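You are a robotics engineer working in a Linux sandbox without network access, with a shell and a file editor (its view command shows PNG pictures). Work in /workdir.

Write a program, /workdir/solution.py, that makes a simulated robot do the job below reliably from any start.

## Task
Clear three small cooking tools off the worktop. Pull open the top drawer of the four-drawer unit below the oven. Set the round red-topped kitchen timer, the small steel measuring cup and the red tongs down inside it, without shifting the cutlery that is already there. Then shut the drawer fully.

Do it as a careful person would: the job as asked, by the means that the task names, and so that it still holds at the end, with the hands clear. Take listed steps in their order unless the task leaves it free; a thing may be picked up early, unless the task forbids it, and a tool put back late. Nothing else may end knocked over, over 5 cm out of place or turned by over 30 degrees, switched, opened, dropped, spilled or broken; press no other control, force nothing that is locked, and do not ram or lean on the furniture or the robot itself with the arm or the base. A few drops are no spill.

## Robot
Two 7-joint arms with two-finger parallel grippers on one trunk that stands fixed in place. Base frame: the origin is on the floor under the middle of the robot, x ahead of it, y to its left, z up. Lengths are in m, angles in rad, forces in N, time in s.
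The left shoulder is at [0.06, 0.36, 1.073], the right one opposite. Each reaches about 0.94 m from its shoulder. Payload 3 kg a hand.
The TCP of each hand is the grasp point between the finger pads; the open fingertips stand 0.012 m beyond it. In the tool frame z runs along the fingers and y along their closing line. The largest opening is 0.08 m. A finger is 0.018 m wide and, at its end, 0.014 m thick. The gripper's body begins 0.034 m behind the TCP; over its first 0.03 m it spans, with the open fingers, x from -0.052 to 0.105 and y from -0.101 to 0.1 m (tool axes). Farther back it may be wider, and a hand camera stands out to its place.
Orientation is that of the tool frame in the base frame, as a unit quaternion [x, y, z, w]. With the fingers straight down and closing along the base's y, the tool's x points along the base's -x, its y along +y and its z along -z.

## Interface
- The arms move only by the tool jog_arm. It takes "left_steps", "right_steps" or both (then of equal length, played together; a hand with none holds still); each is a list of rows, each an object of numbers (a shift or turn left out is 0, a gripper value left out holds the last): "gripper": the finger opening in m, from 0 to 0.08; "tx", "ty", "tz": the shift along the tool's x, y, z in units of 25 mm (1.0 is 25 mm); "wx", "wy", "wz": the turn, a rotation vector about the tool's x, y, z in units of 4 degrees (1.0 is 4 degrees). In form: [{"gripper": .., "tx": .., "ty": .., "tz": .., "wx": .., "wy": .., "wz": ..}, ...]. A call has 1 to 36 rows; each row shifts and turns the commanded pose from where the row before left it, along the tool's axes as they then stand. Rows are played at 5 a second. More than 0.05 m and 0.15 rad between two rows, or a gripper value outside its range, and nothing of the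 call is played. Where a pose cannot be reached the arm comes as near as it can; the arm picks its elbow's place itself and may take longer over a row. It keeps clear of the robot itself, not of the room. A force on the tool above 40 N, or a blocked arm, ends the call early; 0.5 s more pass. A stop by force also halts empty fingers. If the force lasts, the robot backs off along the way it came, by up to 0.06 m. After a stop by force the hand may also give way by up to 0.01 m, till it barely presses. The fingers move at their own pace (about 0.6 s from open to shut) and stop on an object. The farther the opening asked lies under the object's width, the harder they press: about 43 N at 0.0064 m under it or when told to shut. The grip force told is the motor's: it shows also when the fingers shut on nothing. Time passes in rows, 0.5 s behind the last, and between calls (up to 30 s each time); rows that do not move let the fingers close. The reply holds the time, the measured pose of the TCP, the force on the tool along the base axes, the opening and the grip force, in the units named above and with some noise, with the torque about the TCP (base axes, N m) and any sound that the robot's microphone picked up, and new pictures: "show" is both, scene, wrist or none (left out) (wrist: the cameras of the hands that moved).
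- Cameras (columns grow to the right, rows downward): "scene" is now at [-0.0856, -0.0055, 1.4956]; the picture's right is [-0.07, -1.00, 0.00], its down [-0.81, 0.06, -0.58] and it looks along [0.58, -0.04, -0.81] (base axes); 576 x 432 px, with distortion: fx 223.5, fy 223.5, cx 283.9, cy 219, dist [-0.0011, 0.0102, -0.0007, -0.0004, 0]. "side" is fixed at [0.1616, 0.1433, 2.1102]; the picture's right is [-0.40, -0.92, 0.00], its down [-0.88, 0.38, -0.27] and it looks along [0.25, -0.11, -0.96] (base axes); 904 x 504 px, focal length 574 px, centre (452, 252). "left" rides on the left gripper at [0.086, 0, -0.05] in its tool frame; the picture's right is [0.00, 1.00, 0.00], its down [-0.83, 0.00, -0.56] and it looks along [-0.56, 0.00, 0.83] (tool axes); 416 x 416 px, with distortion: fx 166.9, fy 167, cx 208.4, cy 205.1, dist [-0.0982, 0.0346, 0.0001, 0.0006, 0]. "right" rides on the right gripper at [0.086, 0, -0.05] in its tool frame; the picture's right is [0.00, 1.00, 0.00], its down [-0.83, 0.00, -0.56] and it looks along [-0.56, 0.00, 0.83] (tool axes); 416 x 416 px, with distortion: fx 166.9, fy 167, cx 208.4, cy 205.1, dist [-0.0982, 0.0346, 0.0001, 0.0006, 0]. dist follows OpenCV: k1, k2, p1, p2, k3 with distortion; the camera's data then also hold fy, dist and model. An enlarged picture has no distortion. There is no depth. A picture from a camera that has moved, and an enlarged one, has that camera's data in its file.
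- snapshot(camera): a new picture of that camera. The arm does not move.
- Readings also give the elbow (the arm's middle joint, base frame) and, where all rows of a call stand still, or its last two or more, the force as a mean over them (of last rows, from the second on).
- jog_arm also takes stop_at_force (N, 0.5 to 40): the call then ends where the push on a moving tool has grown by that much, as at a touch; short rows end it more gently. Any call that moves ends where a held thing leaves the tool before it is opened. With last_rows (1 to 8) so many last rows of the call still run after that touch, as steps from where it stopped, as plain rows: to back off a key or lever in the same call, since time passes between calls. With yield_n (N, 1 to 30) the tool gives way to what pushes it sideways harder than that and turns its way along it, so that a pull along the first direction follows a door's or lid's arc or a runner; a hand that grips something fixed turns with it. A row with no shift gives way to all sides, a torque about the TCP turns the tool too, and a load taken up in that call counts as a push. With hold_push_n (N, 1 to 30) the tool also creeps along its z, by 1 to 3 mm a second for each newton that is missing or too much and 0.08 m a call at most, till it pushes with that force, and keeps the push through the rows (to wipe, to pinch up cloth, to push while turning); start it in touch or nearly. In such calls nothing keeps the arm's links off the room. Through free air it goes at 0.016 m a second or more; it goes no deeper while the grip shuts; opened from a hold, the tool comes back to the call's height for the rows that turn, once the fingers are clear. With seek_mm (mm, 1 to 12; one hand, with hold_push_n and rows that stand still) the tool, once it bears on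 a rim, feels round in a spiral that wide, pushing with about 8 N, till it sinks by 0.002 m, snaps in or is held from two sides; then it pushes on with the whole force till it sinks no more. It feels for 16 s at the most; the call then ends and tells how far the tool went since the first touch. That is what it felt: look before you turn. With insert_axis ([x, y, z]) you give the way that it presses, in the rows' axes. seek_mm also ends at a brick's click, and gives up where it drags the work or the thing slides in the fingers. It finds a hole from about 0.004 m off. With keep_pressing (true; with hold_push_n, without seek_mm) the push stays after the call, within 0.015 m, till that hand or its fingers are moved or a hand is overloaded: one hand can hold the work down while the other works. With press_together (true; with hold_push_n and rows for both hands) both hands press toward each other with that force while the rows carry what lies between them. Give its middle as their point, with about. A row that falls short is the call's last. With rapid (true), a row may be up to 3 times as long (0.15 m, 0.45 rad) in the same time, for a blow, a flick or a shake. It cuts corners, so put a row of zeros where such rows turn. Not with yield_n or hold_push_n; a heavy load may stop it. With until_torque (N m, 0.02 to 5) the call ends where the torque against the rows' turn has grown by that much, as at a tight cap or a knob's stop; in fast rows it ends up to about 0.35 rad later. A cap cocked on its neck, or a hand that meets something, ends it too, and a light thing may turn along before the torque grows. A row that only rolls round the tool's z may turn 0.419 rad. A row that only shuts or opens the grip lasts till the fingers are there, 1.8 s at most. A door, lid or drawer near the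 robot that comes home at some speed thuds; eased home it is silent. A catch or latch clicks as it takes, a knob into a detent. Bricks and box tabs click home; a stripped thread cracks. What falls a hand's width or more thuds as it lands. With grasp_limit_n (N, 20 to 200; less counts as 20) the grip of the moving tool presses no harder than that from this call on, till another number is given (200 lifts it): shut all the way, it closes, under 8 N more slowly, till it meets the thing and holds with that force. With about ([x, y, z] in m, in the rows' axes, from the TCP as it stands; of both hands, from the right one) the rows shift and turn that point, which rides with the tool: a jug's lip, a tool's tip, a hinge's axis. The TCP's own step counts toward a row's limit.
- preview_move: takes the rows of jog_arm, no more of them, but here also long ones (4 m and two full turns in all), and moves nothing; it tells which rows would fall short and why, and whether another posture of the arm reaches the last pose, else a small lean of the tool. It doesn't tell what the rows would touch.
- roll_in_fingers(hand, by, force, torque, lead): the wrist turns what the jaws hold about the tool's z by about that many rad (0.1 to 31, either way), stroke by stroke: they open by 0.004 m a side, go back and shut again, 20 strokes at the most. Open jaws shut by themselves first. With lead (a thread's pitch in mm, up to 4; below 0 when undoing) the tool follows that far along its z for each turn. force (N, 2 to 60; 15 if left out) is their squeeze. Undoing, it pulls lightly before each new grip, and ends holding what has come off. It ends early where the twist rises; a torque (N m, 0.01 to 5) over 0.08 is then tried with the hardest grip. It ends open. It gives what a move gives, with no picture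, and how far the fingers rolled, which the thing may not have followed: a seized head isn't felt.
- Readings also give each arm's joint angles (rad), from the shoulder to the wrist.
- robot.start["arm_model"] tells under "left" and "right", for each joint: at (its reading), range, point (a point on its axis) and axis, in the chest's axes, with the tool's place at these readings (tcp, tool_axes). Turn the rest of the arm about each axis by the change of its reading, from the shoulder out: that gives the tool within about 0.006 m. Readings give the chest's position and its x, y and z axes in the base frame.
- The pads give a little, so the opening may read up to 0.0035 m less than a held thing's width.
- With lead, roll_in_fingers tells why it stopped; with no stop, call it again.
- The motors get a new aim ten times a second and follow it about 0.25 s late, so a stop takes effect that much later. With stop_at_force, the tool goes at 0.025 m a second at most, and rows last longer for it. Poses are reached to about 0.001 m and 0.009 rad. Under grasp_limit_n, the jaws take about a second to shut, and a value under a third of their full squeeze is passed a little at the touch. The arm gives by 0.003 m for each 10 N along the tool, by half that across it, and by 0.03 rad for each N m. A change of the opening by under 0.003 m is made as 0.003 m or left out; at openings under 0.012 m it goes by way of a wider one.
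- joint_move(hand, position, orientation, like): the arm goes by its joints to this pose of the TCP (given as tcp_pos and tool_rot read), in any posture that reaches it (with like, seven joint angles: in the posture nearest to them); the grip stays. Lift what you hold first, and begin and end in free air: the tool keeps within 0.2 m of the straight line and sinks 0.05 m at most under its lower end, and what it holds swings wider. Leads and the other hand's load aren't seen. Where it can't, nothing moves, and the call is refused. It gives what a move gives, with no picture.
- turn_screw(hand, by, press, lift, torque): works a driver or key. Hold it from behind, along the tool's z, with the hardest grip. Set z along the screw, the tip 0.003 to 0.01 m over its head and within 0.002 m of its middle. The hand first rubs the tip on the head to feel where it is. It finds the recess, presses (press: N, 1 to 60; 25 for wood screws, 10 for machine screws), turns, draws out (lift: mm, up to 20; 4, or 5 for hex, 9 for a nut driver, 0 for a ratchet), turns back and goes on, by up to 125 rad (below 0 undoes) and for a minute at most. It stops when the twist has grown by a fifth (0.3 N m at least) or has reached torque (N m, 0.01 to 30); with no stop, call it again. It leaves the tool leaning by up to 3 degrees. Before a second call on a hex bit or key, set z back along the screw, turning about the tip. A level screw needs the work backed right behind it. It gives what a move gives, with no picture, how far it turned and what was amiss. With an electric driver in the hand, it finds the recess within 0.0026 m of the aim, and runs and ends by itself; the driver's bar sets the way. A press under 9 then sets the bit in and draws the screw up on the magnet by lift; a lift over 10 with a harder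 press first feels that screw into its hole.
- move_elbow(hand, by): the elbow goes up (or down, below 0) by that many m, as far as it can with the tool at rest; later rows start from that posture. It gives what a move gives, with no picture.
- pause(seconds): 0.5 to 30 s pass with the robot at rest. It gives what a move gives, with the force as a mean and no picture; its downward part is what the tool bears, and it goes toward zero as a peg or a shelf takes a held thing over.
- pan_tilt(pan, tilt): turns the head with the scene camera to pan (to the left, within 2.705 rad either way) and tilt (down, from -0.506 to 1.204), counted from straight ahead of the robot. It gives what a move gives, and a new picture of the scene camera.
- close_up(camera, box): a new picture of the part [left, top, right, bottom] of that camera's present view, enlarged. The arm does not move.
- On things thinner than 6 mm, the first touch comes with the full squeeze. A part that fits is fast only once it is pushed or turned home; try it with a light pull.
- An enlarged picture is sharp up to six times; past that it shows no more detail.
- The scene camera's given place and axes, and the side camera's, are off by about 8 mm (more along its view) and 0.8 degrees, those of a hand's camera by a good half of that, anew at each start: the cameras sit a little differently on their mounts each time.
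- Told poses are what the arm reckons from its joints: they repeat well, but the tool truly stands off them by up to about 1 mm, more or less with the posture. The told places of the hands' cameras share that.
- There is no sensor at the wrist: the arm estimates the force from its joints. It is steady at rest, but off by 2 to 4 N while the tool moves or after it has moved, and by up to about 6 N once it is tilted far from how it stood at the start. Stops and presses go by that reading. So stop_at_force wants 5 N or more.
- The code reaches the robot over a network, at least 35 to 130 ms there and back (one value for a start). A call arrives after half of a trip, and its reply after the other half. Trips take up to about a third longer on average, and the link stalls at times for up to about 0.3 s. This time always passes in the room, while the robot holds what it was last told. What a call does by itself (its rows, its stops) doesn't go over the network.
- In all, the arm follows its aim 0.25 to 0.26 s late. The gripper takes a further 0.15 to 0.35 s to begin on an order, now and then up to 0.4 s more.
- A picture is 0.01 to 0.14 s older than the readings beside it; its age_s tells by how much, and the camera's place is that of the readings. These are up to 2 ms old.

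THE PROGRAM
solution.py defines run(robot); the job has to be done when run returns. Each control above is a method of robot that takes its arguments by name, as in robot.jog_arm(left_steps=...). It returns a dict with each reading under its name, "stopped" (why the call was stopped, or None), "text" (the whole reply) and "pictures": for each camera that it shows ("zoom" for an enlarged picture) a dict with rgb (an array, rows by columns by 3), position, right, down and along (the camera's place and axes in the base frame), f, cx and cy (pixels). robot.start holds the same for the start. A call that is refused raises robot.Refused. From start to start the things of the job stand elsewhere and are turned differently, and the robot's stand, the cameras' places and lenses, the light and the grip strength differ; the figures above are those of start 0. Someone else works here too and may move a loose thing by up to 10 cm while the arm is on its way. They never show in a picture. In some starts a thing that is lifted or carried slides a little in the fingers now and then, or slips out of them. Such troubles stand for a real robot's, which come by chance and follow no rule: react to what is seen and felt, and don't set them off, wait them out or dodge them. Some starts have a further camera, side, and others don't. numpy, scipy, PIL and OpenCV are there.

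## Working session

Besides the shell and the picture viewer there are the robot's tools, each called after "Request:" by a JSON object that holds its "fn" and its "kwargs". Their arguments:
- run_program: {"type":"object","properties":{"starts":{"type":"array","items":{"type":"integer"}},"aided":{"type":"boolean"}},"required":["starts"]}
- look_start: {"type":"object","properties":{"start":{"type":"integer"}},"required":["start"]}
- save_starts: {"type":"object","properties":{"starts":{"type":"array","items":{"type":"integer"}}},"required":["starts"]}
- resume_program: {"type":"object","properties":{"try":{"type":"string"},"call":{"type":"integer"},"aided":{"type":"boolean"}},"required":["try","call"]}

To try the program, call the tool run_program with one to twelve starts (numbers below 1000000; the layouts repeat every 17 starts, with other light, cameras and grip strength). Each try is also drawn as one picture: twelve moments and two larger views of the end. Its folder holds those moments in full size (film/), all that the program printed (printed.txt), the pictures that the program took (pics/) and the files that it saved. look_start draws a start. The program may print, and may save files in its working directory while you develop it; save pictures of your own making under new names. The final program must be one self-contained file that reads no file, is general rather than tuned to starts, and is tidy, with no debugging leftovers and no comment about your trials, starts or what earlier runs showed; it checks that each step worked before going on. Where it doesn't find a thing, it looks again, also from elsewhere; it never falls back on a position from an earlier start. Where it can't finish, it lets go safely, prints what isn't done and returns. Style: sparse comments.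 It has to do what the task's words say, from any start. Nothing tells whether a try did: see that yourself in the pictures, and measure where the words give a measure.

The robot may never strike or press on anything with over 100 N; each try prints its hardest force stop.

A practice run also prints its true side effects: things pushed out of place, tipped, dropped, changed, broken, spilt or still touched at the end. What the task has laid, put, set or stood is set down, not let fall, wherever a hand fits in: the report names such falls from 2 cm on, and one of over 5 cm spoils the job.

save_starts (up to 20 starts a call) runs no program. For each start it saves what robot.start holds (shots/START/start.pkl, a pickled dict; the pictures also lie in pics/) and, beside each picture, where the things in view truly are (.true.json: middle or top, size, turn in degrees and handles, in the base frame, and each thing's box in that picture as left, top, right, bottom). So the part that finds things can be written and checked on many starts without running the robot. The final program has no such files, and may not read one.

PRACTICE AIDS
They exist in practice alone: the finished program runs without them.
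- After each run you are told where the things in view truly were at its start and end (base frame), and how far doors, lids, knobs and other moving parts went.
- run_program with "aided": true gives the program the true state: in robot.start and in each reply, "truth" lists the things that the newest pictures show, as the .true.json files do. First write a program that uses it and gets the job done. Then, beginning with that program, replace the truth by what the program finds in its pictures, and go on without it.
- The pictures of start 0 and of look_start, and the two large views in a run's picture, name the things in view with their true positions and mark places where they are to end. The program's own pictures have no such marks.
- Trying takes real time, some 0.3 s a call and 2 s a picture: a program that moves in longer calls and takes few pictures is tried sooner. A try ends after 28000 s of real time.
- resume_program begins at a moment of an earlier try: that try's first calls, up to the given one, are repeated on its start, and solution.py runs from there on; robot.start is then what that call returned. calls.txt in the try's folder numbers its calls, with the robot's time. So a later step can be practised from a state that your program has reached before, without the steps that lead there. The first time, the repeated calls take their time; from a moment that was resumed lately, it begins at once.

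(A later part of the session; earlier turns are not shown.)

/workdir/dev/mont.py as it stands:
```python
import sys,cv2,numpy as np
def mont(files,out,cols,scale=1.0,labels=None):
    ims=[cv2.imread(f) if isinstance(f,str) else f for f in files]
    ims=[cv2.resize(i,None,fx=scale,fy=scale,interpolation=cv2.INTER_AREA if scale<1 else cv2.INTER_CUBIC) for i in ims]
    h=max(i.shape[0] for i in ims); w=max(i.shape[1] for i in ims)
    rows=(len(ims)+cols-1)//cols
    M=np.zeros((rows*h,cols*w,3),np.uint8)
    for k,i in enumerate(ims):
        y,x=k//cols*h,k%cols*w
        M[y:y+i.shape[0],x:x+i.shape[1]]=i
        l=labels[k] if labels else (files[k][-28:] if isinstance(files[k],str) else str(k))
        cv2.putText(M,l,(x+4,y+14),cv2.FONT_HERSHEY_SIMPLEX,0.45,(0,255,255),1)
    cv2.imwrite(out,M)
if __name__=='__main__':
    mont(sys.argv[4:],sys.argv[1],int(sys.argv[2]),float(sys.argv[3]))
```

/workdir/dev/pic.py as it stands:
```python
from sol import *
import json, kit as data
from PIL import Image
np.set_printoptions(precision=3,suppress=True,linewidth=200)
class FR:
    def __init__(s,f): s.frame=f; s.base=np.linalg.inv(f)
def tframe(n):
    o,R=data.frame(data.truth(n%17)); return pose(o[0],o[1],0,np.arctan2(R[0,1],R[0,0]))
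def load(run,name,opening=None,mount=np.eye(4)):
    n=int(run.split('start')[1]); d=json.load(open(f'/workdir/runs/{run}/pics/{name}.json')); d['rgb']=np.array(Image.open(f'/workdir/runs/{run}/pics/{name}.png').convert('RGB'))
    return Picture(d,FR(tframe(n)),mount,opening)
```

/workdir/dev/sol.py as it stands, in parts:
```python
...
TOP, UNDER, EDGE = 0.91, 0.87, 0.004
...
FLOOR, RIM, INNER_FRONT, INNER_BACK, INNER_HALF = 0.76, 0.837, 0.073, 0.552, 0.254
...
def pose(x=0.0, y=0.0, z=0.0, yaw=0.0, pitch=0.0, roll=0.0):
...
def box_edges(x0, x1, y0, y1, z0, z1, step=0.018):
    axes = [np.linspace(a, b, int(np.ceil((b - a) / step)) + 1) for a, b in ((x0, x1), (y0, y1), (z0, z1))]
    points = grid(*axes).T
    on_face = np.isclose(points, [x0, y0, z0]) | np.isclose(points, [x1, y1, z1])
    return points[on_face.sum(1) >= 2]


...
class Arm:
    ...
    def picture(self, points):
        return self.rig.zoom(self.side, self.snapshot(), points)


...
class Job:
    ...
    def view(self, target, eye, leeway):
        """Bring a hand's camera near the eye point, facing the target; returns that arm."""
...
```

View /workdir/runs/040_start136/film.png

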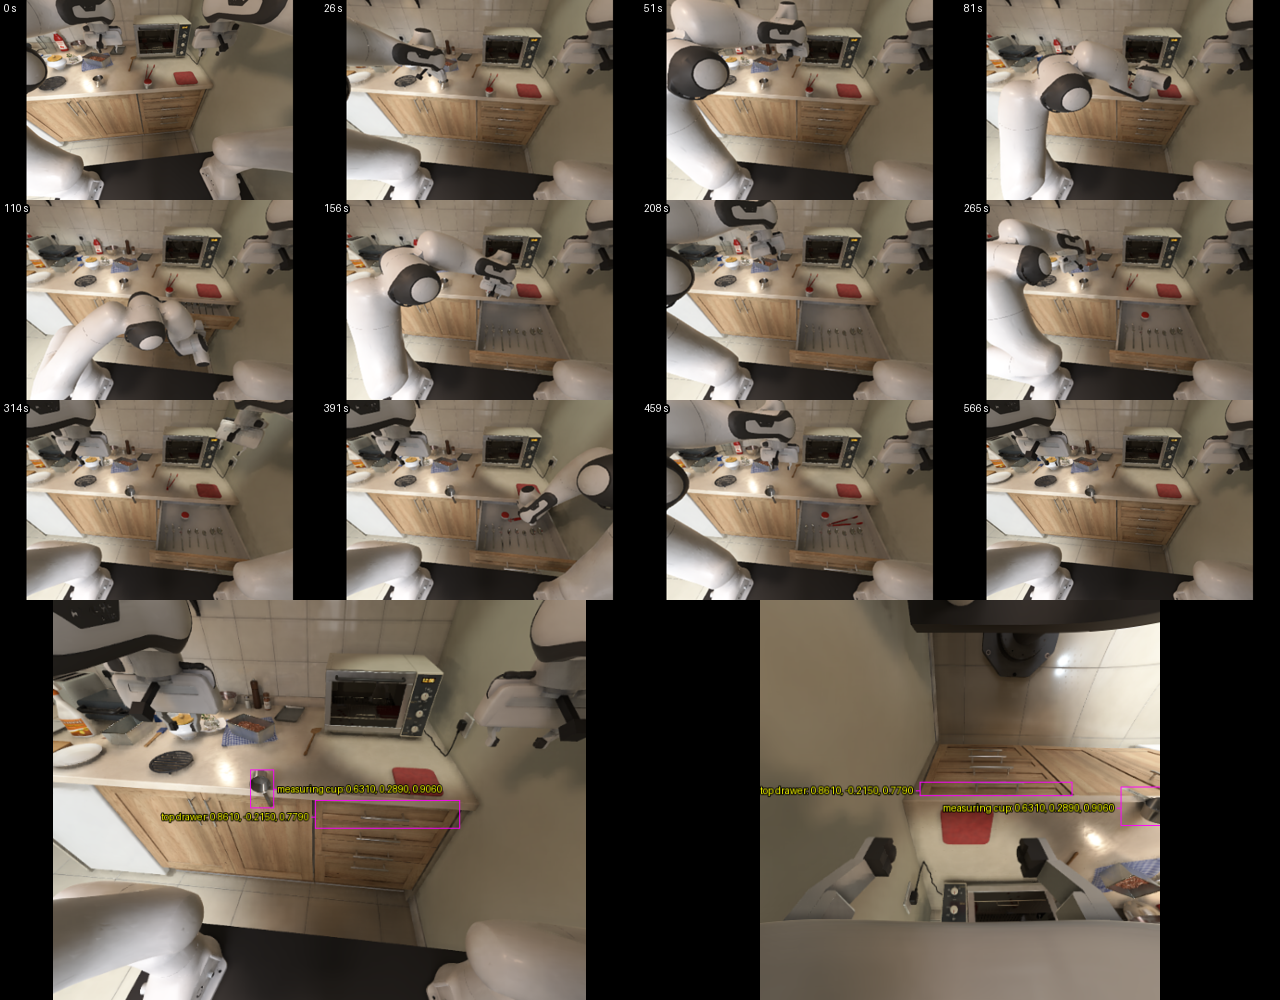

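```bash
cd /workdir/runs; A=040_start136/pics; python3 ../dev/mont.py ../dev/m1.png 4 0.75 $A/151_left.png $A/157_left.png $A/170_zoom.png $A/174_zoom.png 035_start126/pics/113_left.png 035_start126/pics/120_left.png 035_start126/pics/128_zoom.png 040_start138/pics/110_left.png 040_start138/pics/116_left.png 040_start138/pics/125_zoom.png 040_start134/pics/120_right.png 040_start134/pics/127_right.png
```

```text
(no output)
```

View /workdir/dev/m1.png

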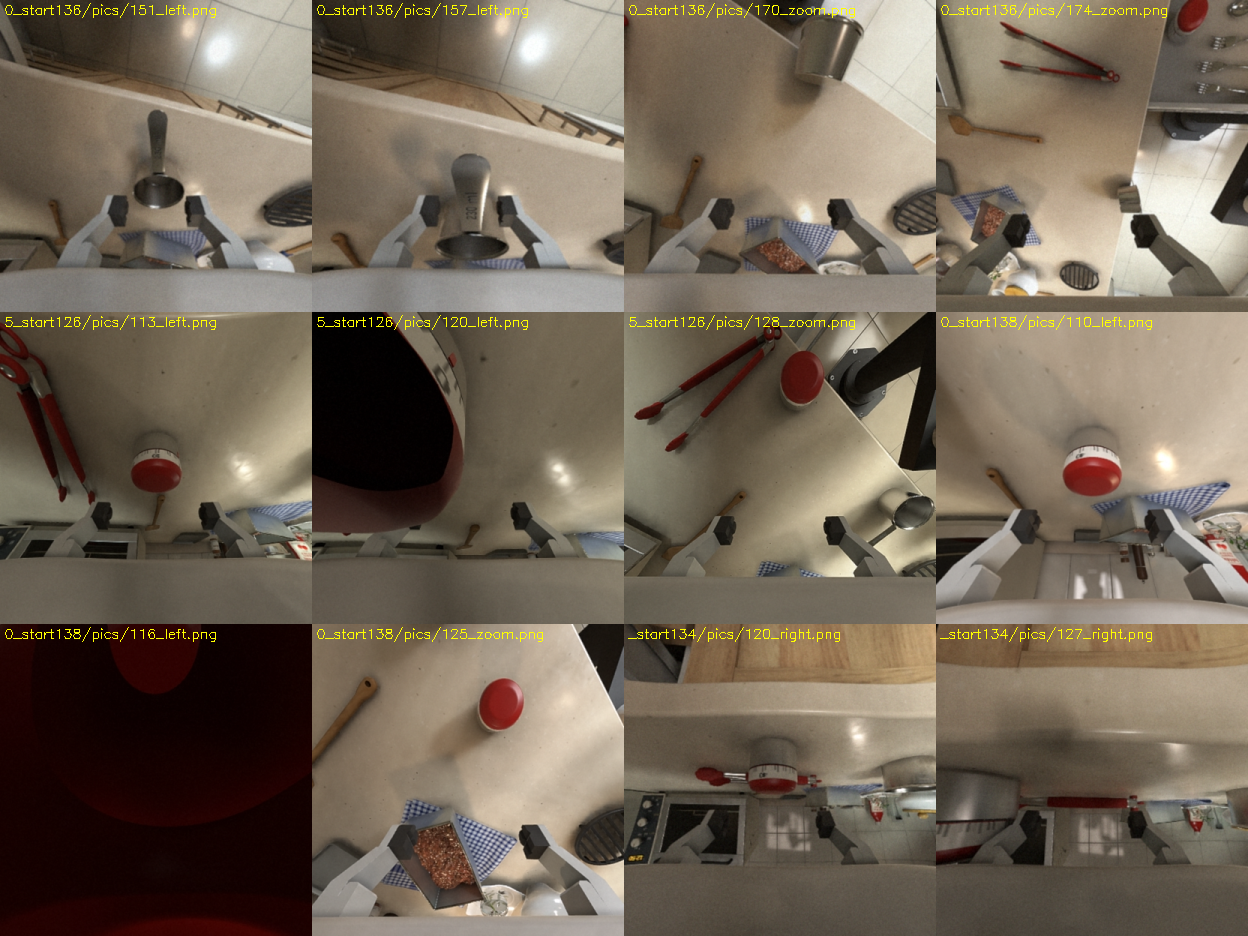

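```bash
cd /workdir/dev; cat > dbg_cup.py <<'EOF'
"""Takes views of a tipped cup for offline work."""
import sys; sys.path.insert(0,'/workdir/dev')
import sol, pickle
from sol import *
from pic import tframe
def run(robot):
    j=Job(robot); j.rig.frame=tframe(136); j.opened=0.4625
    j.things[0].place=pose(-0.1,0.1,FLOOR); j.things[1].place=pose(0.02,0.5,TOP); j.things[2].place=pose(0.08,0.23,TOP,-0.2)
    centre=np.array([0.05,0.5,TOP+0.03]); P=[]
    for dx,dy in ((-0.13,0.0),(0.0,0.12),(0.0,-0.12),(0.12,0.0),(-0.1,0.09),(-0.1,-0.09)):
        try:
            arm=j.view(centre,centre+[dx,dy,0.25],[0.04,0.04,0.03])
            p=arm.picture(centre+box_edges(-0.17,0.17,-0.17,0.17,0,0.05)); P.append(p)
        except Trouble as t: print(t)
    print([t for t in j.rig.state['truth'] if 'cup' in t['name']])
EOF
cat > ../solution.py <<'EOF'
import sys; sys.path.insert(0,'/workdir/dev')
from dbg_cup import run
EOF
```

```text
(no output)
```

Request:
{"fn": "resume_program", "kwargs": {"try": "040_start136", "call": 145, "aided": true}}

```text
start 136: the program ran to its end; ended at 310 s after 22 calls; force stops 0; side effects: measuring cup tipped; picture: runs/041_start136/film.png
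truly, at the start (base frame, m): top drawer middle [0.862, -0.215, 0.779], slid to 0.0 (shut 0.0, open 0.475); kitchen timer middle [0.652, -0.01, 0.927], turned 155.0 degrees; measuring cup middle [0.697, 0.371, 0.936], turned -166.0 degrees; tongs middle [0.843, -0.012, 0.925], turned -14.0 degrees; dial middle [0.652, -0.01, 0.958], turned to 0.0 degrees (shut 0.0, open 355.0); pot holder middle [0.735, -0.335, 0.916]
truly, at the end (base frame, m): top drawer middle [0.4, -0.215, 0.779], slid to 0.462 (shut 0.0, open 0.475); kitchen timer middle [0.537, -0.148, 0.778], turned 136.0 degrees; top drawer inside top [0.466, -0.215, 0.76], turned -90.0 degrees; measuring cup middle [0.631, 0.289, 0.906], turned -85.0 degrees; tongs middle [0.843, -0.012, 0.925], turned -14.0 degrees
truly, parts that move: top drawer slides from 0 (shut) to 475 (open) mm: 0 at the start, 0 to 462.5 on the way, 462 at the end; dial turns from 0 (shut) to 355 (open) degrees: 0 at the start, 0 to 0 on the way, 0 at the end; oven door turns from 0 (shut) to 88 (open) degrees: 0 at the start, 0 to 0 on the way, 0 at the end; second drawer slides from 0 (shut) to 475 (open) mm: 0 at the start, 0 to 0 on the way, 0 at the end; third drawer slides from 0 (shut) to 475 (open) mm: 0 at the start, 0 to 0 on the way, 0 at the end; right base cupboard door turns from 0 (shut) to 108 (open) degrees: 0 at the start, 0 to 0 on the way, 0 at the end
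[{'name': 'measuring cup', 'centre': [0.631, 0.289, 0.906], 'size': [0.165, 0.078, 0.052], 'yaw': -85.0, 'tilt': 87, 'foot_top_z': [0.816, 0.996], 'handles': [[0.609, 0.271, 0.86]]}]
```

```bash
cd /workdir/runs; cp ../dev/final_v2c.py ../solution.py; ls 041_start136/pics | grep zoom.png | tail -8 | tr '\n' ' '; python3 ../dev/mont.py ../dev/m1.png 3 0.8 $(ls 041_start136/pics/*zoom.png | tail -6)
```

```text
172_zoom.png 176_zoom.png 180_zoom.png 185_zoom.png 188_zoom.png 192_zoom.png 195_zoom.png 
```

View /workdir/dev/m1.png

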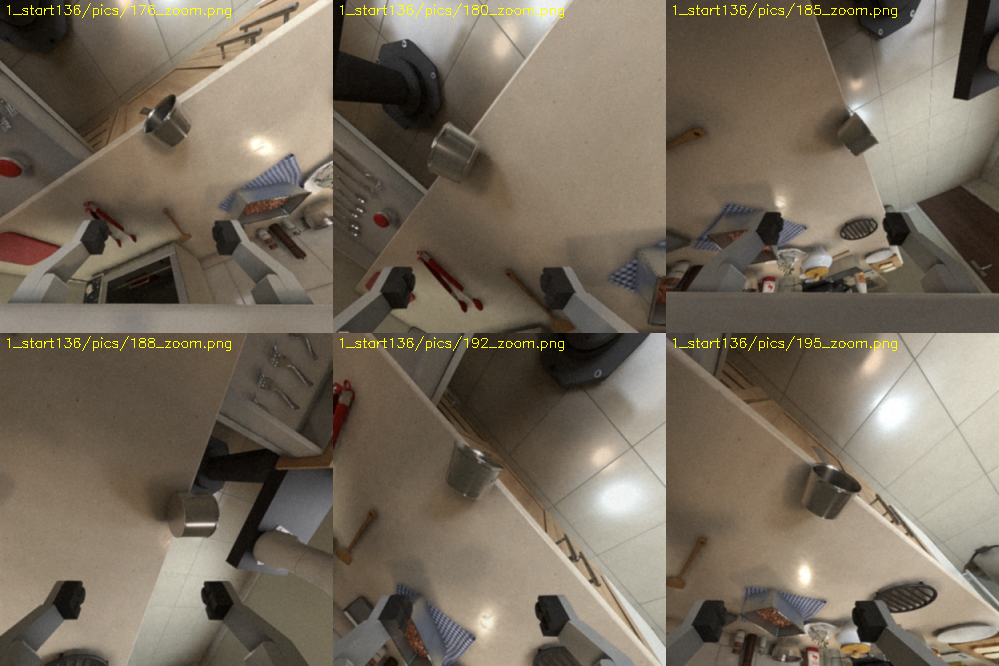

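```bash
cd /workdir && cmp solution.py dev/final_v2c.py && echo SAME && wc -l solution.py && python3 -m py_compile solution.py && echo COMPILES && grep -nE "open\(|pickle|imwrite|imread|\.save\(|truth|np\.load|json" solution.py; echo "--- comments"; grep -nE "#" solution.py | head -80; echo "--- prints"; grep -n "print(" solution.py
```

```text
SAME
1524 solution.py
COMPILES
--- comments
15:# Sizes of the furniture; the drawer's x values hold for the shut drawer.
22:PIXEL = 0.0015  # of pictures laid flat
99:# A solid is a row (x0, x1, y0, y1, z0, z1, r): an upright box whose outline is widened by r.
122:    box(-2.0, 1.0, -1.0, -0.33, 0.0, 2.5),               # wall
123:    box(FACE, 0.8, 0.27, 2.5, 0.0, UNDER),               # cupboards
124:    box(-0.01, 0.8, 0.6, 2.5, 0.0, UNDER),               # their handles
125:    box(FACE, 0.8, -0.4, 0.3, 0.0, PANEL_FOOT),          # lower drawers
126:    box(-0.008, 0.8, -0.11, 0.11, 0.0, 0.663),           # their handles
127:    box(0.44, 0.9, -0.22, 0.3, TOP, 1.28),               # oven
128:    box(0.35, 0.9, 0.55, 2.5, TOP, 1.0),                 # things along the back of the worktop
131:ROBOT_TABLE = box(-0.19, 0.16, -0.49, 0.49, 0.69, 0.74)  # base frame
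309:CAMERA = pose(0.086, 0.0, -0.05, np.pi / 2, 0.0, np.radians(-34.2))  # a hand's camera in the tool frame
310:SIGHT = np.array([-0.29, 0.0, 0.957])  # the middle of what it sees past the fingers
369:    REACH = 0.719  # shoulder to wrist
385:        self.own = np.vstack([ROBOT_TABLE, box(0.0, 0.42, other, other, 1.25, 1.8, 0.11)])  # with the other arm at rest
636:    shape: np.ndarray    # upright discs
637:    balance: float       # x of its centre of mass
638:    feature: object      # what marks it in a picture laid on the plane ...
639:    plane: float         # ... at this height:
640:    marked: np.ndarray   # high at these points
641:    plain: np.ndarray    # and low at these
642:    sure: float          # by at least this much
644:    long: bool = False   # enough to come to rest aslant when it slips
734:    rise = poses[:, 2, 0]  # a lean that lowers the camera spoils its view
847:    idea: np.ndarray    # the spot's x, y and z, how far the thing is turned, and the number of the grip
848:    joints: np.ndarray  # the posture in which the hand starts its approach
849:    high: np.ndarray    # the thing's poses from lifted to over the drawer (unless it lies in there),
850:    low: np.ndarray     # from let down into it to over the spot,
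851:    spot: np.ndarray    # and on the spot
852:    away: np.ndarray    # the empty hand's poses after that
867:        self.skim = min(CUTLERY_TOP + 0.022, UNDER - 0.02 - thing.shape[:, 4].max())  # level of the low ways
919:        costs += 2 * (grips["squeezes"] & (ideas[:, 2] > FLOOR))  # springing open, it could drag the cutlery
1050:    grips: np.ndarray  # tool poses at the shut drawer
1053:    wrists: tuple      # wrist angles to start the search for postures from
1054:    hook: float = 0.0  # how much deeper the hand goes to get the drawer past its catch
1104:    # Looking
1266:    # Putting things away
1343:        grip["cost"] += 0.3  # should it fail, other grips come first
1385:    # The drawer
--- prints
1248:        print(f"Could not see {thing.name} anywhere.")
1374:                    print(f"Found no way to carry {thing.name} to a place in the drawer.")
1381:                print(f"Trying again: {trouble}.")
1466:                print(f"Trying again: {trouble}.")
1522:        print(f"Stopped: {trouble}.")
1524:    print(f"Not done: {', '.join(undone)}." if undone else "All three are in the drawer and it is shut.")
```

```bash
cd /workdir && ls -d */ | head -30; ls runs 2>/dev/null | tail -45
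```

```text
__pycache__/
dev/
pics/
runs/
shots/
start0/
032_start10
032_start13
032_start3
032_start5
032_start8
033_start1
033_start10
033_start12
033_start3
033_start5
033_start8
034_start114
034_start115
034_start116
034_start117
034_start118
034_start119
034_start120
034_start121
034_start122
034_start123
034_start124
034_start125
035_start126
035_start127
035_start128
035_start129
035_start130
036_start130
037_start130
038_start125
039_start130
040_start131
040_start132
040_start133
040_start134
040_start135
040_start136
040_start137
040_start138
040_start139
040_start140
040_start141
040_start142
041_start136
```

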